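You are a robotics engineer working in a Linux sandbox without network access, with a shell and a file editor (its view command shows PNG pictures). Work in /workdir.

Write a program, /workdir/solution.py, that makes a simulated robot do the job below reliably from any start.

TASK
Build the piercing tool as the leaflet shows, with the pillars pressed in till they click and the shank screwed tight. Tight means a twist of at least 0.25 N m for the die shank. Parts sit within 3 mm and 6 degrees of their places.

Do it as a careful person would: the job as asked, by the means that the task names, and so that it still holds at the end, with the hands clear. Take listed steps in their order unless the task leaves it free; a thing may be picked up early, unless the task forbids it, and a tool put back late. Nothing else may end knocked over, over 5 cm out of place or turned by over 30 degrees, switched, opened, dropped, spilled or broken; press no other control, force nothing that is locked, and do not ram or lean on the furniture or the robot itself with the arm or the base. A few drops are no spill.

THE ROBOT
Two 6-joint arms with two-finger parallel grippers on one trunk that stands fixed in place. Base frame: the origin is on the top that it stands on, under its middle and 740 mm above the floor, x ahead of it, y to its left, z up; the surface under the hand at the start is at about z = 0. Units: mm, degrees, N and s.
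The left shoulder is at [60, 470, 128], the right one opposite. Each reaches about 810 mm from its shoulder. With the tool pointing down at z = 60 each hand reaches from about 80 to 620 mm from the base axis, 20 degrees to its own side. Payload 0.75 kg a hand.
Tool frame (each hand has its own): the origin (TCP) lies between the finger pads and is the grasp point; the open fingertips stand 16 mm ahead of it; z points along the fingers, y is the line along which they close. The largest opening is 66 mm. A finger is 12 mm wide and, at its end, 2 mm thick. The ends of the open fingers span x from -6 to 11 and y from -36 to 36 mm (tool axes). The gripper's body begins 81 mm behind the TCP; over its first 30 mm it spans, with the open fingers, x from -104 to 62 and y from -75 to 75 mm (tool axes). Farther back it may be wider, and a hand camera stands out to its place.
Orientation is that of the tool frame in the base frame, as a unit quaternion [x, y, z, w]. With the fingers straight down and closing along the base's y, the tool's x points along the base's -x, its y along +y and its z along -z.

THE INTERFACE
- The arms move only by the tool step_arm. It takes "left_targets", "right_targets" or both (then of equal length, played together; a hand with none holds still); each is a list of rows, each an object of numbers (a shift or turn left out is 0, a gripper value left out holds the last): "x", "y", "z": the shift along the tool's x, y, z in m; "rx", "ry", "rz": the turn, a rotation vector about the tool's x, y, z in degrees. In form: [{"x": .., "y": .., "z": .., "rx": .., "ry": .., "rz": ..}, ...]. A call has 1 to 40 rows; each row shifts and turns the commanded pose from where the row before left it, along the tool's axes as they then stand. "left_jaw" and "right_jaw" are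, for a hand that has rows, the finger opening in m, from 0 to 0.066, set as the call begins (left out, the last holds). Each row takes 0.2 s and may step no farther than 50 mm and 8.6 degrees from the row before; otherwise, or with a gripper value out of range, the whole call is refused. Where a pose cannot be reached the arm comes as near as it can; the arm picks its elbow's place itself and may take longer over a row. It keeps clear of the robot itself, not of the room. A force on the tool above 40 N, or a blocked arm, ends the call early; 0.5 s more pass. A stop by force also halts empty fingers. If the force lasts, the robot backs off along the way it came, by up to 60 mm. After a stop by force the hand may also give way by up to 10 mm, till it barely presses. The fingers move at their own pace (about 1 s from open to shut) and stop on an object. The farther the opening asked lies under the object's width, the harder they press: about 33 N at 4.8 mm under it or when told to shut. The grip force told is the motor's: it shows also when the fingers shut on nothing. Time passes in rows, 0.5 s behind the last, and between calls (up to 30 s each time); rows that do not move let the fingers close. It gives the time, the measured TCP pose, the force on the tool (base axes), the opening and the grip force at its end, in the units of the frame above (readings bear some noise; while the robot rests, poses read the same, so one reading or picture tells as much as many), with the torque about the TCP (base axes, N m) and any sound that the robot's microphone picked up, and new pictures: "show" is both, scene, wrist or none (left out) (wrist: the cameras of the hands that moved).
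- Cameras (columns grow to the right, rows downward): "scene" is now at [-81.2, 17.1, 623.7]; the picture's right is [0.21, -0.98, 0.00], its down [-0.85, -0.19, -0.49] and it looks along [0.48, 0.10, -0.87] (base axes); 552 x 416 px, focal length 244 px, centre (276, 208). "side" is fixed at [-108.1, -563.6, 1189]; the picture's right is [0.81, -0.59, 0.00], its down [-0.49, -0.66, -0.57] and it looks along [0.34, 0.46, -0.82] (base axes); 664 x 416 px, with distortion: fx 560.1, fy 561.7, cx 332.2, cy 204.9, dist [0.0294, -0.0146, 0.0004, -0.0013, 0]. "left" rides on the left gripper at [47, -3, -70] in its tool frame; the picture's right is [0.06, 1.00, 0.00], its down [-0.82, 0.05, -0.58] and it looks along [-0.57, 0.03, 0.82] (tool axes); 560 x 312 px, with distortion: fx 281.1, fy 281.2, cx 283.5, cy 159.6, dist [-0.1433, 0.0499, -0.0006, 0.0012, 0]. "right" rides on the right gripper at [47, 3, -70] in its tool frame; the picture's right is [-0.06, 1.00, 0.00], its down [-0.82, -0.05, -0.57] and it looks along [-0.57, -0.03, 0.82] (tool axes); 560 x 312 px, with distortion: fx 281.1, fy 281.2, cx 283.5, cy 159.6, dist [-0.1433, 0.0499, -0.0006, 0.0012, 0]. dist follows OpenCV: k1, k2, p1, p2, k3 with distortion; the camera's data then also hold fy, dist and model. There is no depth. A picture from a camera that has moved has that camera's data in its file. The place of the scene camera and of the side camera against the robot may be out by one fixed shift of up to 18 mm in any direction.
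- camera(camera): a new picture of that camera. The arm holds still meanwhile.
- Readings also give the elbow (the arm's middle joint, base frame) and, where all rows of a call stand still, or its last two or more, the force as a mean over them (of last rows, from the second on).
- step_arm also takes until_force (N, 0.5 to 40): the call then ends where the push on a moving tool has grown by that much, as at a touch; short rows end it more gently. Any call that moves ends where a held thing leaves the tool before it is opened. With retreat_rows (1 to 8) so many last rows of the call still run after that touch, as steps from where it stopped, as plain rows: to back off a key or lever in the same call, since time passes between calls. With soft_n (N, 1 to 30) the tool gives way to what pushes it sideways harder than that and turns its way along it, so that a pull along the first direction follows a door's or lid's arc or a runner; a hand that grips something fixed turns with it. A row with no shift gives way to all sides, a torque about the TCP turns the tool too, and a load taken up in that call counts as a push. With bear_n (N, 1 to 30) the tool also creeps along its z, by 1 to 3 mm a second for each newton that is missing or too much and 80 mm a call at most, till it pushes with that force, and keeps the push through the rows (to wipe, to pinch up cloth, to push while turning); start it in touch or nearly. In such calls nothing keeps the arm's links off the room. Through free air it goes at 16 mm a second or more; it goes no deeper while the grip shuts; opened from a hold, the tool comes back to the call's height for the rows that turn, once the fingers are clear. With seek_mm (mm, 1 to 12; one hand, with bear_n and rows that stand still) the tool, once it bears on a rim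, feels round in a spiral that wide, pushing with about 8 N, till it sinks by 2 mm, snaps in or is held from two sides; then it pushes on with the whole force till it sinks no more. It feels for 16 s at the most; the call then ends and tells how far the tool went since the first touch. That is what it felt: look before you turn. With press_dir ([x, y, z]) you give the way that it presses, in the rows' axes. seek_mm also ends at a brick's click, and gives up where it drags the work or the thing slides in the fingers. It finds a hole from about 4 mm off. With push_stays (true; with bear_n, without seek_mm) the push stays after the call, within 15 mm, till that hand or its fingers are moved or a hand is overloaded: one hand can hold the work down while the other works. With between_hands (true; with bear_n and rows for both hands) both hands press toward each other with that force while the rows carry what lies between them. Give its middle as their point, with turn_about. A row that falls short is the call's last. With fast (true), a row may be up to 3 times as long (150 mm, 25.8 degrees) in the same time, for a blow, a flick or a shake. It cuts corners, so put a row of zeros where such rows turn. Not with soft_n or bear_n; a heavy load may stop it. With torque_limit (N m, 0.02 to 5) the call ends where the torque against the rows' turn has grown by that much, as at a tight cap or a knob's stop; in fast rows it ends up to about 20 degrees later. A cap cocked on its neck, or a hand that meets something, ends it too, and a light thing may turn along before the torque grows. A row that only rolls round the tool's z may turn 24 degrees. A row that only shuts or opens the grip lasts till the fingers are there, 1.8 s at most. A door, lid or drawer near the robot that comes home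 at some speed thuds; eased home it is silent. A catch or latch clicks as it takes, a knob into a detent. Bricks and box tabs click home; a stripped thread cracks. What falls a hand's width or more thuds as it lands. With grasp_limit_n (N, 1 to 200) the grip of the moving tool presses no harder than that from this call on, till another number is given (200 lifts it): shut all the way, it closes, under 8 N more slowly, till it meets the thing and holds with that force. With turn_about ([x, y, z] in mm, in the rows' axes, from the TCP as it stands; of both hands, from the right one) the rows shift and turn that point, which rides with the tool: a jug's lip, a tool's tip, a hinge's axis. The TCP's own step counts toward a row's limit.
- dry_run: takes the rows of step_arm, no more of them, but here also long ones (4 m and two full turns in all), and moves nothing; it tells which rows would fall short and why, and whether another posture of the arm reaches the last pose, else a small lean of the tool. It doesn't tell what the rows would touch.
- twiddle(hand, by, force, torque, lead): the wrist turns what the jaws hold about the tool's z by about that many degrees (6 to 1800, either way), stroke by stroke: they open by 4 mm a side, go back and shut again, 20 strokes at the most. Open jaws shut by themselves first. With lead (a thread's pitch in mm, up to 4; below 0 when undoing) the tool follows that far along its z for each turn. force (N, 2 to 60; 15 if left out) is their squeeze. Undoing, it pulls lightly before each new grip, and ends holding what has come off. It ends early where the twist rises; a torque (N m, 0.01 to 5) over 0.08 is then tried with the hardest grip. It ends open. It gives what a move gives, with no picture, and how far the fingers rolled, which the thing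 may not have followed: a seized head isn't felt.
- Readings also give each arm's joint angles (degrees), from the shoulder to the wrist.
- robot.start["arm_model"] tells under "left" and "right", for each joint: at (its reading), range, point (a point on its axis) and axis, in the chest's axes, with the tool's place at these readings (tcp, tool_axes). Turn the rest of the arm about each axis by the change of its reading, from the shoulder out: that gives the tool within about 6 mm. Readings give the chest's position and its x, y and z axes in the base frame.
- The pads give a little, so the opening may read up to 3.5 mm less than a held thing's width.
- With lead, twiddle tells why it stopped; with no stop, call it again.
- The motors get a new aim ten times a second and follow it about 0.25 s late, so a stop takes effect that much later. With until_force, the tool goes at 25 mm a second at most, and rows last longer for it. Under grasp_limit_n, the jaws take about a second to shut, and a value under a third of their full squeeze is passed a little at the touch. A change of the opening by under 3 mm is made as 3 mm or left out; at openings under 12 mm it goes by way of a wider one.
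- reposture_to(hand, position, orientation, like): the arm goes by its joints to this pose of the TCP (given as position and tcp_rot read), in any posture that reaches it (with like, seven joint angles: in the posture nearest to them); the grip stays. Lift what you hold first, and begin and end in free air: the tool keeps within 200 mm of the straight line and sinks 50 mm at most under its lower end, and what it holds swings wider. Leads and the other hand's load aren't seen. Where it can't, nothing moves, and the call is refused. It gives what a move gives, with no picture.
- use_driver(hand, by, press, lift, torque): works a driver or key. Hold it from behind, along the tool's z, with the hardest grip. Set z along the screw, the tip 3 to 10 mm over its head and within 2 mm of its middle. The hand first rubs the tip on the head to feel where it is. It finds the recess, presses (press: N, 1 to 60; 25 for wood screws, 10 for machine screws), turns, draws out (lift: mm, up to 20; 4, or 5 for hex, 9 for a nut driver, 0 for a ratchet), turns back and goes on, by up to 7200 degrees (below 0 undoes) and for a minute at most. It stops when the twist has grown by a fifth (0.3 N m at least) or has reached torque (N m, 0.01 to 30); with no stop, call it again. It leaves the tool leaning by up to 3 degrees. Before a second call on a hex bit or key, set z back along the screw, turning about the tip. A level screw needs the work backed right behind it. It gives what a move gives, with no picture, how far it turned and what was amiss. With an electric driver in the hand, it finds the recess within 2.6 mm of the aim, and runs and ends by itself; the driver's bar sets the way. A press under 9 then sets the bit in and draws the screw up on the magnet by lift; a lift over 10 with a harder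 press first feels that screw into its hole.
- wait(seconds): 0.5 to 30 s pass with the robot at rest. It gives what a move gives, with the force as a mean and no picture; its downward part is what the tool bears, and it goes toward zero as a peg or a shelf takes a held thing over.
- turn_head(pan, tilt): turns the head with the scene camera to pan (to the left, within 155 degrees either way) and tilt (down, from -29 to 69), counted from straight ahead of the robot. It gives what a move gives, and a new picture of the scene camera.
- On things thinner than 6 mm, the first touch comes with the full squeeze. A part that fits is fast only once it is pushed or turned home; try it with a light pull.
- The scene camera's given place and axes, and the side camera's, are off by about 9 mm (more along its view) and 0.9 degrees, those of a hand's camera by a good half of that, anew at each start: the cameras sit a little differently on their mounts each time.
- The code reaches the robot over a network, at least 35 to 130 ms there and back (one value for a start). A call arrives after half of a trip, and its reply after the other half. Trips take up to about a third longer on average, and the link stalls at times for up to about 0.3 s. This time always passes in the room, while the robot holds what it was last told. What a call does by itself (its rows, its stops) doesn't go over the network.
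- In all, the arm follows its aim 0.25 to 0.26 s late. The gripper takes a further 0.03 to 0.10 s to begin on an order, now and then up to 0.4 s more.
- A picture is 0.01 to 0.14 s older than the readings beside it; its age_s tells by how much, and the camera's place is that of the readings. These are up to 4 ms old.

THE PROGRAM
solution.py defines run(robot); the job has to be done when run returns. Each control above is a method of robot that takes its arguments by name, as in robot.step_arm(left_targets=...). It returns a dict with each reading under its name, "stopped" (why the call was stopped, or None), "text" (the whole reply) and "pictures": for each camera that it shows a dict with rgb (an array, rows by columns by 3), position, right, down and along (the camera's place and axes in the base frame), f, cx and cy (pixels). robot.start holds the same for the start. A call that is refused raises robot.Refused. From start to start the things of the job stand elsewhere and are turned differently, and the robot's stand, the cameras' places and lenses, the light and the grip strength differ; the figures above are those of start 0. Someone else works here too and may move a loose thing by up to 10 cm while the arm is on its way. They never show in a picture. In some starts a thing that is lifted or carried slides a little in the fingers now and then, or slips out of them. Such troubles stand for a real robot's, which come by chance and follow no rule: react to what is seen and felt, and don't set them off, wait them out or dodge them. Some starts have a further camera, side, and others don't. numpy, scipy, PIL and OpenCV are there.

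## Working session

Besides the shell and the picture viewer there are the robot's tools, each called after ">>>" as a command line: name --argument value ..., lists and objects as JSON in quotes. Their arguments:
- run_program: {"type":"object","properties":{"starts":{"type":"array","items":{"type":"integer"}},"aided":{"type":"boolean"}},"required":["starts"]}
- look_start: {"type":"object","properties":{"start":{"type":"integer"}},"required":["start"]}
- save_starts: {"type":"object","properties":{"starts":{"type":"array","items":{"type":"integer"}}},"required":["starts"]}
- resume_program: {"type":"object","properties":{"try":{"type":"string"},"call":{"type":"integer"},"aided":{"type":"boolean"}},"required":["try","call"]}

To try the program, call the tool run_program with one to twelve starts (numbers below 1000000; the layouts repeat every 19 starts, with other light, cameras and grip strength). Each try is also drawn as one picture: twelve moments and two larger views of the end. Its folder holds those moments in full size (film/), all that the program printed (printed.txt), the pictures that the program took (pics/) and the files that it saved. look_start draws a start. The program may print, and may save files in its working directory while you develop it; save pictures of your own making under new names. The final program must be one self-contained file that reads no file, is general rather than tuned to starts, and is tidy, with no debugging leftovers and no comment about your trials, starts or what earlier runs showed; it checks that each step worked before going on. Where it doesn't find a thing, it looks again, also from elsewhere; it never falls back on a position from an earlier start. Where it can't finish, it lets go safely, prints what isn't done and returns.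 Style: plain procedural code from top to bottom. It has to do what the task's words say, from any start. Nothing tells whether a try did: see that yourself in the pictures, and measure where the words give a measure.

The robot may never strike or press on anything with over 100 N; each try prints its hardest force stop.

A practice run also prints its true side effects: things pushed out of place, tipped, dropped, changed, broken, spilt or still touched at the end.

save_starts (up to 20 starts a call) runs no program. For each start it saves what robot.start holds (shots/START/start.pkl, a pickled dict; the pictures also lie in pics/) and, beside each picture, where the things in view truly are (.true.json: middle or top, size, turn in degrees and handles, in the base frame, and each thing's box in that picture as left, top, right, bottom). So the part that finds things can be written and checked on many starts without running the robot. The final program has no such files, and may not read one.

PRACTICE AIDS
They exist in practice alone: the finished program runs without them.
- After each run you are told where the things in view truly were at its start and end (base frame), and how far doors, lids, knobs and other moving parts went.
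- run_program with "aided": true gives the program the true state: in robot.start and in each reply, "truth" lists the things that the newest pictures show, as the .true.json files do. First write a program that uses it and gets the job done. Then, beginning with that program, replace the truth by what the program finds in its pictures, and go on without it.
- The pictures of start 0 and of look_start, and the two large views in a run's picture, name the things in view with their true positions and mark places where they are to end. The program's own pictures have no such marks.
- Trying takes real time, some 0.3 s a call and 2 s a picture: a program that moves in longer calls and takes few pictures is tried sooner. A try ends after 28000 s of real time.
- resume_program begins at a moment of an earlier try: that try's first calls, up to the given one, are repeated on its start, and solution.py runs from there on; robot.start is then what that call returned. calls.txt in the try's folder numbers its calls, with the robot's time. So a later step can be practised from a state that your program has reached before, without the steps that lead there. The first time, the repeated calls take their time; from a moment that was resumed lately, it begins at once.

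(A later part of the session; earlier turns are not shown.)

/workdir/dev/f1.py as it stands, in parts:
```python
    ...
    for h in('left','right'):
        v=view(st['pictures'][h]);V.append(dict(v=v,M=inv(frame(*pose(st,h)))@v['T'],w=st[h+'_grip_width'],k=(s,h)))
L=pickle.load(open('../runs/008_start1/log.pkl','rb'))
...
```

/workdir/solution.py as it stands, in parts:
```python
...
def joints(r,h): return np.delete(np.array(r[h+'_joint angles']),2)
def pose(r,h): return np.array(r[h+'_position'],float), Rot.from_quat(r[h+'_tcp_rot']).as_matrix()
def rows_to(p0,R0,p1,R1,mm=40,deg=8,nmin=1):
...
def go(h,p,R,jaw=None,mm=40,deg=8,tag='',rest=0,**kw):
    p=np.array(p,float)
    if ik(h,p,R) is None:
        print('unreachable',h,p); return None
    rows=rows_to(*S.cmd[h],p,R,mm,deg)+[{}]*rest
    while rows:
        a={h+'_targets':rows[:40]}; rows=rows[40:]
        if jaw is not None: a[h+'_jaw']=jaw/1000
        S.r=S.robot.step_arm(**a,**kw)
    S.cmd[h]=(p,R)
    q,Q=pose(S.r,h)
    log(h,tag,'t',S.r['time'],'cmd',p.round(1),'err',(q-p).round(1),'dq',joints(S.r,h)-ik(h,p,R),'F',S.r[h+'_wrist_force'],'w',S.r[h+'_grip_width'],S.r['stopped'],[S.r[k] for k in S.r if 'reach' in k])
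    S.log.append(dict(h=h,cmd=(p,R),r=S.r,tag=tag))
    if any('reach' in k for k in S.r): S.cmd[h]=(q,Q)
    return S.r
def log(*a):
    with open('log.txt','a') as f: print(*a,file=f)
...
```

View /workdir/v/a.png

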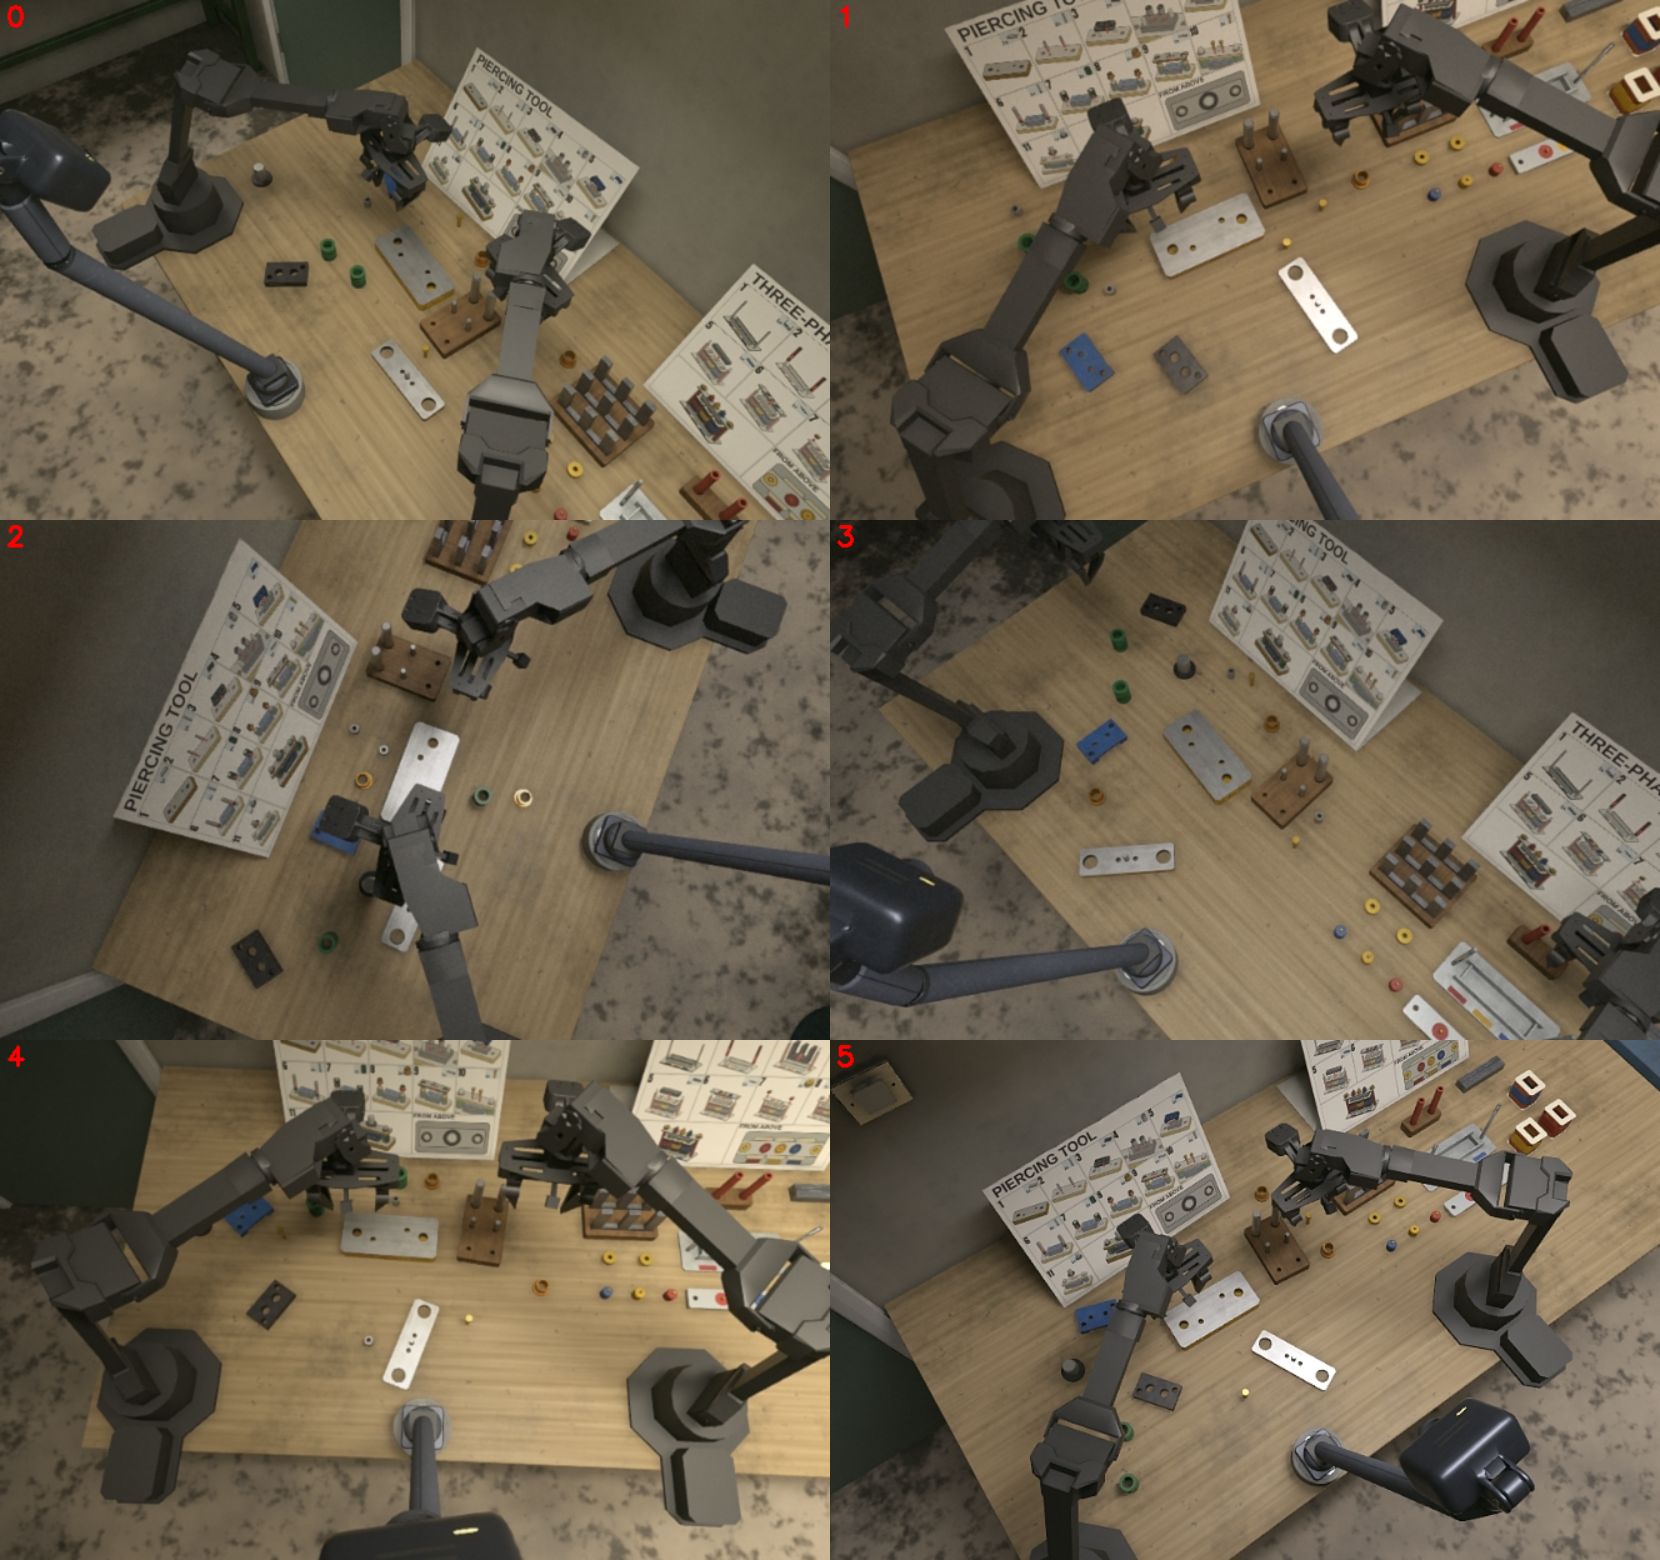

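```bash
mkdir -p /workdir/src; cd /workdir/src; df -h /workdir | tail -1
cat > a_base.py <<'E'
"""Builds the piercing tool with two soft, loosely calibrated arms.

Every hand picture is matched against edge models of the parts. One Kalman
filter turns these matches into the parts' poses and the arms' own errors.
Lengths are in mm and angles in degrees; poses are 4 x 4 matrices.
"""
from types import SimpleNamespace as Record

import cv2
import numpy as np
from scipy.spatial.transform import Rotation

X, Y, Z = 0, 1, 2
BOTH = (1, -1)
world = Record()


class Trouble(Exception):
    """A step did not work out."""


# ---------------------------------------------------------------- poses

def shift(x=0.0, y=0.0, z=0.0):
    pose = np.zeros(np.broadcast(x, y, z).shape + (4, 4)) + np.eye(4)
    pose[..., X, 3], pose[..., Y, 3], pose[..., Z, 3] = x, y, z
    return pose


def about(axis, degrees):
    angle = np.radians(degrees)
    i, j = (axis + 1) % 3, (axis + 2) % 3
    pose = np.zeros(np.shape(angle) + (4, 4)) + np.eye(4)
    pose[..., i, i] = pose[..., j, j] = np.cos(angle)
    pose[..., j, i], pose[..., i, j] = np.sin(angle), -np.sin(angle)
    return pose


def twist(step):
    """The pose for a shift followed by a rotation vector."""
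    pose = shift(*step[:3])
    pose[:3, :3] = cv2.Rodrigues(np.radians(np.array(step[3:], float)))[0]
    return pose


def between(a, b):
    """The twist, in the axes of pose a, that leads to pose b."""
    pose = inverse(a) @ b
    return np.r_[pose[:3, 3], Rotation.from_matrix(pose[:3, :3]).as_rotvec(degrees=True)]


def inverse(pose):
    return np.linalg.inv(pose)


def carry(pose, points):
    return np.asarray(points) @ np.swapaxes(pose[..., :3, :3], -1, -2) + pose[..., None, :3, 3]


def adjoint(pose):
    """Restates a small twist of a frame in the axes in which `pose` gives it."""
    turn, place = pose[:3, :3], pose[:3, 3]
    lever = np.radians(np.cross(place, turn.T).T)
    return np.block([[turn, lever], [np.zeros((3, 3)), turn]])


def length(vectors):
    return np.linalg.norm(vectors, axis=-1)


def heading(pose):
    return np.degrees(np.arctan2(pose[..., Y, X], pose[..., X, X]))


def lean(pose):
    return np.degrees(np.arccos(np.clip(pose[..., Z, Z], -1, 1)))


# ---------------------------------------------------------------- the parts

def slab(half_x, half_y, low, high, corner=0.0):
    return Record(round=False, at=np.zeros(2), half=np.array([half_x, half_y]),
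                  low=low, high=high, corner=corner)


def rod(radius, low, high, top_bevel=0.0, foot_bevel=0.0):
    return Record(round=True, at=np.zeros(2), radius=radius, low=low, high=high,
                  top_bevel=top_bevel, foot_bevel=foot_bevel)


def pair(x, y, radius, z):
    return [(side * x, side * y, radius, z) for side in BOTH]


def kind(solids, holes, width=0.0, tips=0.0):
    """`width` is what the fingers grip, `tips` how far above the foot they end."""
    return Record(solids=solids, holes=holes, width=width, tips=tips,
                  height=max(solid.high for solid in solids),
                  round=all(solid.round for solid in solids),
                  radius=max(s.radius if s.round else length(s.half) for s in solids))


KINDS = {
    'shoe': kind([slab(92, 42, 0, 24, 8)], pair(64, 0, 9.3, 24) + pair(32, 12, 5.3, 24)),
    'rack': kind([slab(68, 42, 0, 22, 4)],
                 [(x, side * 23, radius, 22) for side in BOTH
                  for x, radius in ((0, 6.0), (48, 10.0), (-48, 4.7))]),
    'dowel': kind([rod(5, 0, 50, 1.2, 1.2)], [], 10, 29),
    'block': kind([slab(42, 25, 0, 16, 3)], pair(15, 0, 8.4, 16) + pair(32, 12, 5.5, 16), 50, 3),
    'button': kind([rod(8, 0, 22, 1.3)], [(0, 0, 4.3, 22)], 16, 11),
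    'bridge': kind([slab(42, 25, 8, 16.5, 3)],
                   pair(15, 0, 4.6, 16.5) + pair(32, 12, 5.4, 16.5), 50, 3),
    'pillar': kind([rod(9, 0, 100, 2.9, 1.5)], [], 18, 72),
    'spring': kind([rod(15.2, 0, 40)], [(0, 0, 9.5, 40)], 30, 16),
    'bush': kind([rod(16, 0, 4.2), rod(12.3, 4.2, 23, 1.2)], [(0, 0, 9.4, 23)], 25, 7),
    'plate': kind([slab(83, 25, 0, 12, 5), rod(5, 12, 34, 1)],
                  pair(64, 0, 13.1, 12) + pair(15, 0, 4.45, 12), 50, 2),
    'punch': kind([rod(3.9, 0, 30), rod(6.4, 30, 38)], [], 13, 22),
    'shank': kind([rod(22.5, 0, 8), rod(13, 8, 42, 2)], [], 26, 18),
}
PARTS = (['shoe', 'rack', 'block', 'bridge', 'plate', 'shank']
         + ['dowel', 'button', 'pillar', 'spring', 'bush', 'punch'] * 2)


# ---------------------------------------------------------------- the arms

UPPER_ARM, FOREARM, HAND = 305.85, 300.0, 199.7
LOWEST = np.array([-170, -85, 15, -100, 15, -168])
HIGHEST = np.array([170, 78, 150, 100, 120, 168])
STIFFNESS = np.array([43, 265, 227, 10.4, 37, 10.4])   # N m per radian

# An arm's errors: joint zeros, mounting, tool, a part that varies from place
# to place, sag under its own weight, and the lengths of its two long links.
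ZERO, BASE, TOOL, LOCAL, FLEX, LINK = (slice(*ends) for ends in (
    (0, 6), (6, 12), (12, 18), (18, 24), (24, 27), (27, 29)))
ARM_DOUBT = np.array([1.2, 1.2, 1.2, 3, 1.5, 1.5] + [4] * 3 + [0.5] * 3 + [0.8] * 3 + [0.3] * 3
                     + [0.6] * 3 + [0.15, 0.15, 0.4] + [0.6, 2, 2] + [2, 2])


def forward(angles, links=(0, 0)):
    """The hand's pose from the shoulder. Elbow angles count from straight."""
    waist, shoulder, elbow, roll, pitch, spin = np.moveaxis(angles, -1, 0)
    return (about(Z, waist) @ about(Y, shoulder) @ shift(z=UPPER_ARM + links[0])
            @ about(Y, elbow) @ shift(z=FOREARM + links[1])
            @ about(Z, roll) @ about(Y, pitch) @ about(Z, spin) @ shift(z=HAND))


def backward(pose, links=(0, 0)):
    """Joint angles for a pose from the shoulder; too far off, the elbow is straight."""
    upper, fore = UPPER_ARM + links[0], FOREARM + links[1]
    x, y, z = np.moveaxis(pose[..., :3, 3] - HAND * pose[..., :3, Z], -1, 0)
    elbow = np.arccos(np.clip((x * x + y * y + z * z - upper ** 2 - fore ** 2)
                              / (2 * upper * fore), -1, 1))
    shoulder = (np.arctan2(np.hypot(x, y), z)
                - np.arctan2(fore * np.sin(elbow), upper + fore * np.cos(elbow)))
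    waist = np.arctan2(y, x)
    wrist = about(Y, -np.degrees(shoulder + elbow)) @ about(Z, -np.degrees(waist)) @ pose
    return np.degrees(np.stack([waist, shoulder, elbow,
                                np.arctan2(wrist[..., Y, Z], wrist[..., X, Z]),
                                np.arccos(np.clip(wrist[..., Z, Z], -1, 1)),
                                np.arctan2(wrist[..., Z, Y], -wrist[..., Z, X])], -1))


def weights(angles):
    """The arm's own weight as a moment on each joint, in kg m."""
    _, shoulder, elbow, roll, pitch, _ = np.radians(np.moveaxis(angles, -1, 0))
    fore = shoulder + elbow
    hand = 0.072 * (np.sin(fore) * np.cos(pitch) + np.cos(fore) * np.sin(pitch) * np.cos(roll))
    on_elbow = 0.375 * np.sin(fore) + hand
    none = 0 * hand
    return np.stack([none, 0.667 * np.sin(shoulder) + on_elbow, on_elbow, none, hand, none], -1)


def sag(errors, angles):
    flex = np.zeros(6)
    flex[[1, 2, 4]] = errors[FLEX]
    return errors[ZERO] + flex * weights(angles)


def hand_pose(arm, angles=None, errors=None):
    """Where the hand truly is at these readings of the motors."""
    angles = arm.angles if angles is None else angles
    errors = arm.errors if errors is None else errors
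    true = angles
    for _ in range(3):
        true = angles + sag(errors, true)
    return (arm.shoulder @ twist(errors[BASE]) @ forward(true, errors[LINK])
            @ twist(errors[TOOL] + errors[LOCAL]))


def angles_for(arm, poses):
    """The readings of the motors at which the hand truly has these poses."""
    errors = arm.errors
    true = backward(inverse(arm.shoulder @ twist(errors[BASE])) @ poses
                    @ inverse(twist(errors[TOOL] + errors[LOCAL])), errors[LINK])
    return true - sag(errors, true)


def within_reach(angles, spare=0.0):
    return ((angles > LOWEST + spare) & (angles < HIGHEST - spare)).all(-1)


# ---------------------------------------------------------------- the filter

def set_up(robot):
    world.robot = robot
    world.random = np.random.default_rng(0)
    world.arms, world.parts, world.clutter = [], [], []
    size = len(ARM_DOUBT)
    for number, name in enumerate(('left', 'right')):
        world.arms.append(Record(
            name=name, side=BOTH[number], shoulder=shift(60, 470 * BOTH[number], 128),
            slot=np.arange(size) + number * size, errors=np.zeros(size), last_look=None,
            held=None, play=np.zeros((6, 2)), play_doubt=np.tile(np.diag([0.09, 0.02]), (6, 1, 1))))
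    for number, name in enumerate(PARTS):
        world.parts.append(Record(name=name, kind=KINDS[name], pose=None, on=None, built=False,
                                  slot=np.arange(6) + 2 * size + 6 * number))
    world.shoe, world.rack = world.parts[:2]
    world.doubt = np.diag(np.r_[ARM_DOUBT, ARM_DOUBT, np.ones(6 * len(PARTS))] ** 2)
    take_in(robot.start)
    for arm in world.arms:
        reading = arm.shoulder @ forward(arm.angles)
        arm.camera = inverse(reading) @ camera_pose(robot.start['pictures'][arm.name])


def take_in(reply):
    world.reply = reply
    for arm in world.arms:
        pose = shift(*reply[arm.name + '_position'])
        pose[:3, :3] = Rotation.from_quat(reply[arm.name + '_tcp_rot']).as_matrix()
        arm.angles = backward(inverse(arm.shoulder) @ pose)
        arm.opening = reply[arm.name + '_grip_width']
        arm.force = np.array(reply.get(arm.name + '_mean force', reply[arm.name + '_wrist_force']))


def is_arm(thing):
    return any(thing is arm for arm in world.arms)


def pose_of(thing):
    """The pose of a part or a hand in the base frame; None stands for the table."""
    if thing is None:
        return np.eye(4)
    return hand_pose(thing) if is_arm(thing) else pose_of(thing.on) @ thing.pose


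def slope_of(thing):
    """How the filter's state moves a part or a hand, as a twist in its own axes."""
    slope = np.zeros((6, len(world.doubt)))
    if is_arm(thing):
        pose = hand_pose(thing)
        for index, step in zip(thing.slot, 0.01 * np.eye(len(thing.slot))):
            slope[:, index] = between(pose, hand_pose(thing, errors=thing.errors + step)) / 0.01
    elif thing is not None:
        slope = adjoint(inverse(thing.pose)) @ slope_of(thing.on)
        slope[:, thing.slot] += np.eye(6)
    return slope


def placed_parts():
    return [part for part in world.parts if part.pose is not None]


def put(part, on, pose, doubt):
    """Forgets what was known of a part and gives it a new pose on its carrier."""
    part.on, part.pose = on, pose
    world.doubt[part.slot] = world.doubt[:, part.slot] = 0
    loosen(part, doubt)


def loosen(part, doubt):
    world.doubt[part.slot, part.slot] += np.square(doubt)


def hand_over(part, carrier):
    """From now on the part moves with another carrier; it stays where it is."""
    pose = inverse(pose_of(carrier)) @ pose_of(part)
    change = np.eye(len(world.doubt))
    change[part.slot] = slope_of(part) - adjoint(inverse(pose)) @ slope_of(carrier)
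    world.doubt = change @ world.doubt @ change.T
    part.on, part.pose = carrier, pose


def learn(slope, before, found, after):
    """Takes in that a twist with covariance `before` was `found` with covariance `after`."""
    gain = np.linalg.solve(before, slope @ world.doubt).T
    step = gain @ found
    world.doubt -= gain @ (before - after) @ gain.T
    world.doubt = (world.doubt + world.doubt.T) / 2
    for arm in world.arms:
        arm.errors = arm.errors + step[arm.slot]
    for part in placed_parts():
        part.pose = part.pose @ twist(step[part.slot])


def forget_local_error(arm):
    """An arm's local error fades with the way that it has gone."""
    if arm.last_look is not None:
        way = length((arm.angles - arm.last_look) / [25, 25, 40, 50, 50, 90])
        keep, slot = np.exp(-way), arm.slot[LOCAL]
        arm.errors[LOCAL] *= keep
        world.doubt[slot] *= keep
        world.doubt[:, slot] *= keep
        world.doubt[slot, slot] += (1 - keep ** 2) * ARM_DOUBT[LOCAL] ** 2
    arm.last_look = arm.angles

E
cat > b_see.py <<'E'

# ---------------------------------------------------------------- edges in pictures

def camera_pose(picture):
    pose = shift(*picture['position'])
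    axes = np.array([picture['right'], picture['down'], picture['along']]).T
    pose[:3, :3] = Rotation.from_matrix(axes).as_matrix()
    return pose


def make_view(picture):
    image = cv2.GaussianBlur(picture['rgb'].astype(np.float32), (0, 0), 0.6) + 12
    return Record(image=image, free=np.ones(image.shape[:2], np.uint8), ridges=None,
                  focus=np.array([picture['f'], picture.get('fy', picture['f'])]),
                  centre=np.array([picture['cx'], picture['cy']]),
                  lens=np.array(picture.get('dist', np.zeros(5))))


def project(view, points):
    """Pixels of points that are given in the camera's axes."""
    depth = np.maximum(points[..., Z], 5)
    x, y = points[..., X] / depth, points[..., Y] / depth
    k1, k2, p1, p2, _ = view.lens
    r = np.minimum(x * x + y * y, 3)
    bend = 1 + r * (k1 + k2 * r)
    return np.stack([x * bend + 2 * p1 * x * y + p2 * (r + 2 * x * x),
                     y * bend + 2 * p2 * x * y + p1 * (r + 2 * y * y)], -1) * view.focus + view.centre


def sample(image, pixels):
    pixels = pixels.astype(np.float32)
    return cv2.remap(image, pixels[..., 0], pixels[..., 1], cv2.INTER_LINEAR,
                     borderMode=cv2.BORDER_REPLICATE)


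def in_sight(view, pixels):
    size = np.array(view.free.shape[::-1])
    at = np.clip(pixels, 0, size - 1).round().astype(int)
    return ((pixels > 3) & (pixels < size - 4)).all(-1) & (view.free[at[..., 1], at[..., 0]] > 0)


def ring(x, y, radius, z, count=24):
    """Points of an edge, each with its direction."""
    angle = (np.arange(count) + 0.5) * 2 * np.pi / count
    cos, sin, none = np.cos(angle), np.sin(angle), np.zeros(count)
    return np.c_[x + radius * cos, y + radius * sin, z + none, -sin, cos, none]


def line(a, b):
    a, way = np.array(a, float), np.subtract(b, a)
    count = int(np.clip(2 * np.sqrt(length(way)), 4, 22))
    steps = (np.arange(count)[:, None] + 0.5) / count
    return np.c_[a + steps * way, np.tile(way / length(way), (count, 1))]


def edges_of(shape, eye):
    """The edges of a part, and its outline as seen from `eye`."""
    edges = [ring(*hole) for hole in shape.holes]
    for solid in shape.solids:
        if solid.round:
            top, foot = solid.high - solid.top_bevel, solid.low + solid.foot_bevel
            edges += [ring(0, 0, solid.radius, top), ring(0, 0, solid.radius, foot)]
            if solid.top_bevel:
                edges.append(ring(0, 0, solid.radius - solid.top_bevel, solid.high))
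            spread = np.arccos(min(1, solid.radius / length(eye[:2])))
            for side in BOTH:
                angle = np.arctan2(eye[Y], eye[X]) + side * spread
                x, y = solid.radius * np.cos(angle), solid.radius * np.sin(angle)
                edges.append(line((x, y, foot), (x, y, top)))
        else:
            (x, y), corner = solid.half, solid.corner
            for z in (solid.low, solid.high):
                for side in BOTH:
                    edges += [line((corner - x, side * y, z), (x - corner, side * y, z)),
                              line((side * x, corner - y, z), (side * x, y - corner, z))]
    return np.vstack(edges)


def hidden_by(shape, points, eye, grow):
    """Whether the part lies between the eye and each point (both in its axes)."""
    rays = eye - points
    rays[abs(rays) < 1e-9] = 1e-9
    hidden = np.zeros(len(points), bool)
    for solid in shape.solids:
        if solid.round:
            bounds = [(Z, solid.low + 0.8 * solid.foot_bevel, solid.high - 0.8 * solid.top_bevel)]
        else:
            bounds = [(Z, solid.low, solid.high)] + [(a, -solid.half[a], solid.half[a]) for a in (X, Y)]
        enter, leave = 0.0, 1.0
        for axis, low, high in bounds:
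            ends = (np.array([[low - grow], [high + grow]]) - points[:, axis]) / rays[:, axis]
            enter, leave = np.maximum(enter, ends.min(0)), np.minimum(leave, ends.max(0))
        hit = enter < leave
        if solid.round:
            at, way = points[:, :2], rays[:, :2]
            nearest = np.clip(-(at * way).sum(1) / (way * way).sum(1), enter, leave)
            hit &= length(at + nearest[:, None] * way) < solid.radius + grow
        hidden |= hit
    return hidden


def visible_edges(view, shape, pose, others):
    """Edge points that the camera sees. Poses are in the camera's axes."""
    eye = inverse(pose)[:3, 3]
    edges = edges_of(shape, eye)
    edges = edges[~hidden_by(shape, edges[:, :3], eye, -0.25)]
    points = carry(pose, edges[:, :3])
    seen = (points[:, Z] > 20) & in_sight(view, project(view, points))
    for other, other_pose in others:
        if seen.any():
            into = inverse(other_pose)
            seen[seen] = ~hidden_by(other, carry(into, points[seen]), into[:3, 3], -0.1)
    return edges[seen]


def in_picture(view, edges, pose):
    """Pixels and normals of edge points, and how a twist of the pose moves them."""
    points = edges[:, :3]
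    nudges = ([points, points + 0.01 * edges[:, 3:]] + [points + 0.01 * axis for axis in np.eye(3)]
              + [points + np.radians(0.01) * np.cross(axis, points) for axis in np.eye(3)])
    pixels = project(view, carry(pose, np.array(nudges)))
    moves = (pixels[1:] - pixels[0]) / 0.01
    normals = moves[0][:, ::-1] * [1, -1] / (length(moves[0])[:, None] + 1e-9)
    return pixels[0], normals, moves[1:]


def contrast(change):
    """The strength of a change in colour; a change of hue counts more than one of light."""
    grey = change.mean(-1)
    return np.sqrt(grey ** 2 + 6 * np.square(change - grey[..., None]).mean(-1))


def nearest_edges(view, pixels, normals, blur):
    """How far along each normal the picture has an edge, and how clear it is."""
    reach = np.ceil(2.5 * blur) + 1
    steps = np.arange(-reach, reach + 0.1, 0.5)
    colours = sample(view.image, pixels[:, None] + steps[:, None] * normals[:, None])
    middle = len(steps) // 2
    light = colours[:, middle - 4:middle + 5].mean(1)[:, None]
    ridge = contrast((colours[:, 2:] - colours[:, :-2]) / light)
    before, here, after, steps = ridge[:, :-2], ridge[:, 1:-1], ridge[:, 2:], steps[2:-2]
    score = ((here >= after) & (here > before)) * np.minimum(here, 0.12)
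    score = score * np.exp(-0.5 * (steps / (1.3 * blur)) ** 2)
    best = np.arange(len(pixels)), score.argmax(1)
    bend = np.minimum(before[best] - 2 * here[best] + after[best], -1e-9)
    offsets = steps[best[1]] + 0.25 * np.clip((before[best] - after[best]) / bend, -1, 1)
    return offsets, (score[best] > 0) * np.clip((here[best] - 0.012) / 0.06, 0, 1)


def ridges_of(view):
    """Maps of edge strength, one for each of eight directions."""
    if view.ridges is None:
        light = np.log(view.image)
        across, down = (cv2.Sobel(light, cv2.CV_32F, *order) / 8 for order in ((1, 0), (0, 1)))
        maps = [contrast(across * np.float32(np.cos(a)) + down * np.float32(np.sin(a)))
                for a in np.arange(8) * np.pi / 8]
        view.ridges = np.array([cv2.GaussianBlur(np.minimum(m, 0.07) / 0.07 * view.free, (0, 0), 1.0)
                                for m in maps])
    return view.ridges


def rough_fit(view, edges, pose, doubt):
    """The best of a narrowing cloud of twists drawn from the covariance `doubt`."""
    pixels, normals, moves = in_picture(view, edges, pose)
    ridges = ridges_of(view)
    way = np.round(np.arctan2(normals[:, 1], normals[:, 0]) * 8 / np.pi).astype(int) % 8
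    root = np.linalg.cholesky(doubt)
    cloud = np.zeros((1, 6))
    for spread, count in ((1.3, 2400), (0.35, 40), (0.12, 30), (0.04, 20)):
        cloud = np.repeat(cloud, count, 0)
        cloud += spread * world.random.standard_normal(cloud.shape)
        at = pixels + np.tensordot(cloud @ root.T, moves, 1)
        at = np.clip(at, 0, np.array(view.free.shape[::-1]) - 1).round().astype(int)
        score = ridges[way, at[..., 1], at[..., 0]].mean(1) - 0.003 * np.square(cloud).sum(1)
        cloud = cloud[np.argsort(-score)[:20]]
    return root @ cloud[0]


def fine_fit(view, edges, pose, doubt, step, blurs):
    """Pulls the edges onto the picture's: the twist, its covariance and the share that fit."""
    prior = np.linalg.inv(doubt)
    for blur in blurs:
        pixels, normals, moves = in_picture(view, edges, pose @ twist(step))
        offsets, clear = nearest_edges(view, pixels, normals, blur)
        slope = (moves * normals).sum(-1).T
        change = np.zeros(6)
        for _ in range(4):
            miss = offsets - slope @ change
            weight = clear / (1 + (miss / (0.6 * blur)) ** 2) ** 2 / (0.9 * blur) ** 2
            known = slope.T @ (weight[:, None] * slope) + prior
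            change = np.linalg.solve(known, slope.T @ (weight * offsets) - prior @ step)
        step = step + change
    return step, np.linalg.inv(known), float(np.mean(clear * (abs(miss) < 0.9)))


def fit_part(view, shape, pose, doubt, others):
    """Finds a part near its expected pose in the camera's axes; None if too little shows."""
    edges = visible_edges(view, shape, pose, others)
    if len(edges) < 16:
        return None
    moves = in_picture(view, edges, pose)[2]
    spread = np.sqrt(np.einsum('inp,ij,jnp->', moves, doubt, moves) / len(edges) / 2)
    step, blurs = np.zeros(6), (2, 1.5, 1, 1)
    if spread > 1.5:
        step = rough_fit(view, edges, pose, doubt)
        step = fine_fit(view, edges, pose, doubt, step, (3, 2, 1.5) if spread > 6 else (1.5,))[0]
        edges, blurs = visible_edges(view, shape, pose @ twist(step), others), (1.5, 1, 1)
        if len(edges) < 16:
            return None
    step, after, share = fine_fit(view, edges, pose, doubt, step, blurs)
    return Record(step=step, after=after, share=share, count=len(edges), spread=spread,
                  surprise=np.sqrt(step @ np.linalg.solve(doubt, step)))


# ---------------------------------------------------------------- the hand cameras

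# Corners of a finger, from its inner face: tip, far edge and outer edge.
TIP_NEAR, TIP_FAR, TIP_OUTER = (8.4, 0, 14.8), (-1.4, 0, 14.8), (8.4, 2.3, 14.8)
FAR_EDGE, OUTER_EDGE = (-14.25, 3.55, -21.2), (14.8, 15.2, -16.2)
PAD_X, TIP_Z = 3.0, 15.5
FIT_NOISE = np.diag(np.square([0.12, 0.12, 0.2, 0.12, 0.12, 0.06]))


def on_finger(points, side, opening):
    return (np.array(points, float) + [0, opening / 2, 0]) * [1, side, 1]


def find_fingers(arm, picture):
    """Finds the camera's true place on the hand from the fingers' dark outline."""
    view = make_view(picture)
    outline = ((TIP_NEAR, TIP_FAR), (TIP_FAR, FAR_EDGE), (OUTER_EDGE, TIP_OUTER))
    edges = np.vstack([line(*on_finger(ends, side, arm.opening)[::-side])
                       for side in BOTH for ends in outline])
    pose = inverse(arm.camera)
    normals = in_picture(view, edges, pose)[1]
    trials = np.mgrid[-12:12.1, -12:12.1, -24:24.1:1.5].reshape(3, -1).T
    pixels = project(view, carry(pose, edges[:, :3]) + trials[:, None])
    light = cv2.GaussianBlur(np.log(view.image.mean(2)), (0, 0), 2)
    rise = sample(light, pixels + 1.5 * normals) - sample(light, pixels - 1.5 * normals)
    pose = shift(*trials[np.clip(rise, -0.1, 0.5).mean(1).argmax()]) @ pose
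    doubt = np.diag(np.square([5, 5, 5, 0.3, 0.3, 0.3]))
    step, _, share = fine_fit(view, edges, pose, doubt, np.zeros(6), (3, 2, 1.5, 1, 1))
    return inverse(pose @ twist(step)), share


def hand_view(arm, picture):
    """A hand camera's view, with the fingers masked out."""
    view = make_view(picture)
    outline = [(-23, 6, -45), FAR_EDGE, TIP_FAR, TIP_NEAR, TIP_OUTER, OUTER_EDGE,
               (14.8, 45, -16.2), (14.8, 110, -16.2), (-70, 160, -45), (-70, 6, -65)]
    for side in BOTH:
        pixels = project(view, carry(inverse(arm.camera), on_finger(outline, side, arm.opening)))
        cv2.fillPoly(view.free, [pixels.round().astype(np.int32)], 0)
    view.free = cv2.erode(view.free, np.ones((5, 5), np.uint8))
    return view


def study(arm, view):
    """Matches all parts that should be in view, and notes for each how well it fits."""
    forget_local_error(arm)
    hand_slope = slope_of(arm)
    for part in world.parts:
        part.fit = None
    for part in sorted(placed_parts(), key=lambda p: (p.on is not arm, -p.kind.radius)):
        into = inverse(hand_pose(arm) @ arm.camera)
        pose = into @ pose_of(part)
        if len(visible_edges(view, part.kind, pose, [])) < 16:
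            continue
        others = [(other.kind, into @ pose_of(other)) for other in placed_parts() if other is not part]
        slope = slope_of(part) - adjoint(inverse(arm.camera @ pose)) @ hand_slope
        doubt = slope @ world.doubt @ slope.T + FIT_NOISE
        part.fit = fit_part(view, part.kind, pose, doubt, others)
        if was_seen(part):
            learn(slope, doubt, part.fit.step, part.fit.after)


def was_seen(part):
    return part.fit is not None and part.fit.share > 0.42 and part.fit.surprise < 6


def look(arm):
    take_in(world.robot.camera(camera=arm.name))
    view = hand_view(arm, world.reply['pictures'][arm.name])
    study(arm, view)
    return view

E
cd ../dev; cat > t.py <<'E'
import pickle
L=pickle.load(open('../runs/008_start1/log.pkl','rb'))
print({l['tag'] for l in L});print(open('../runs/008_start1/calls.txt').read()[:600])
print(sorted(L[3]['r'].keys()))
E
python t.py; grep -n "camera(" ../runs/*/solution.py | head
```

```text
/dev/vda        252G  1.9G   80G   3% /
{'', 'punch plate', 'die button', 'die shank', 'piercing punch', 'die shoe', 'stripper bridge', 'scene', 'jaw', 'rep', 'rack', 'die block', 'survey', 'die spring', 'pillar bush'}
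1 1.5 s reposture_to
2 3.0 s reposture_to
3 3.8 s step_arm
4 6.3 s step_arm
5 9.1 s step_arm
6 11.9 s step_arm
7 16.9 s step_arm
8 19.8 s step_arm
9 24.6 s step_arm
10 25.8 s step_arm
11 27.8 s step_arm
12 29.4 s step_arm
13 32.2 s step_arm
14 35.0 s step_arm
15 40.0 s step_arm
16 43.0 s step_arm
17 47.8 s step_arm
18 50.2 s step_arm
19 51.4 s step_arm
20 53.3 s step_arm
21 54.9 s step_arm
22 57.7 s step_arm
23 60.6 s step_arm
24 65.6 s step_arm
25 68.4 s step_arm
26 73.0 s step_arm
27 75.5 s step_arm
28 76.7 s step_arm
29 80.3 s step_arm
30 81.5 s step_arm
31 84.2 s step_arm
32 86.2 s step_ar
['chest axes', 'chest position', 'head pan, tilt', "left joints allow a turn about the tool's z of", 'left_elbow', 'left_finger_force', 'left_grip_width', 'left_joint angles', 'left_mean force', 'left_moment', 'left_position', 'left_tcp_rot', 'left_wrist_force', 'pictures', 'right_elbow', 'right_finger_force', 'right_grip_width', 'right_joint angles', 'right_mean force', 'right_moment', 'right_position', 'right_tcp_rot', 'right_wrist_force', 'stopped', 'text', 'time', 'truth']
```

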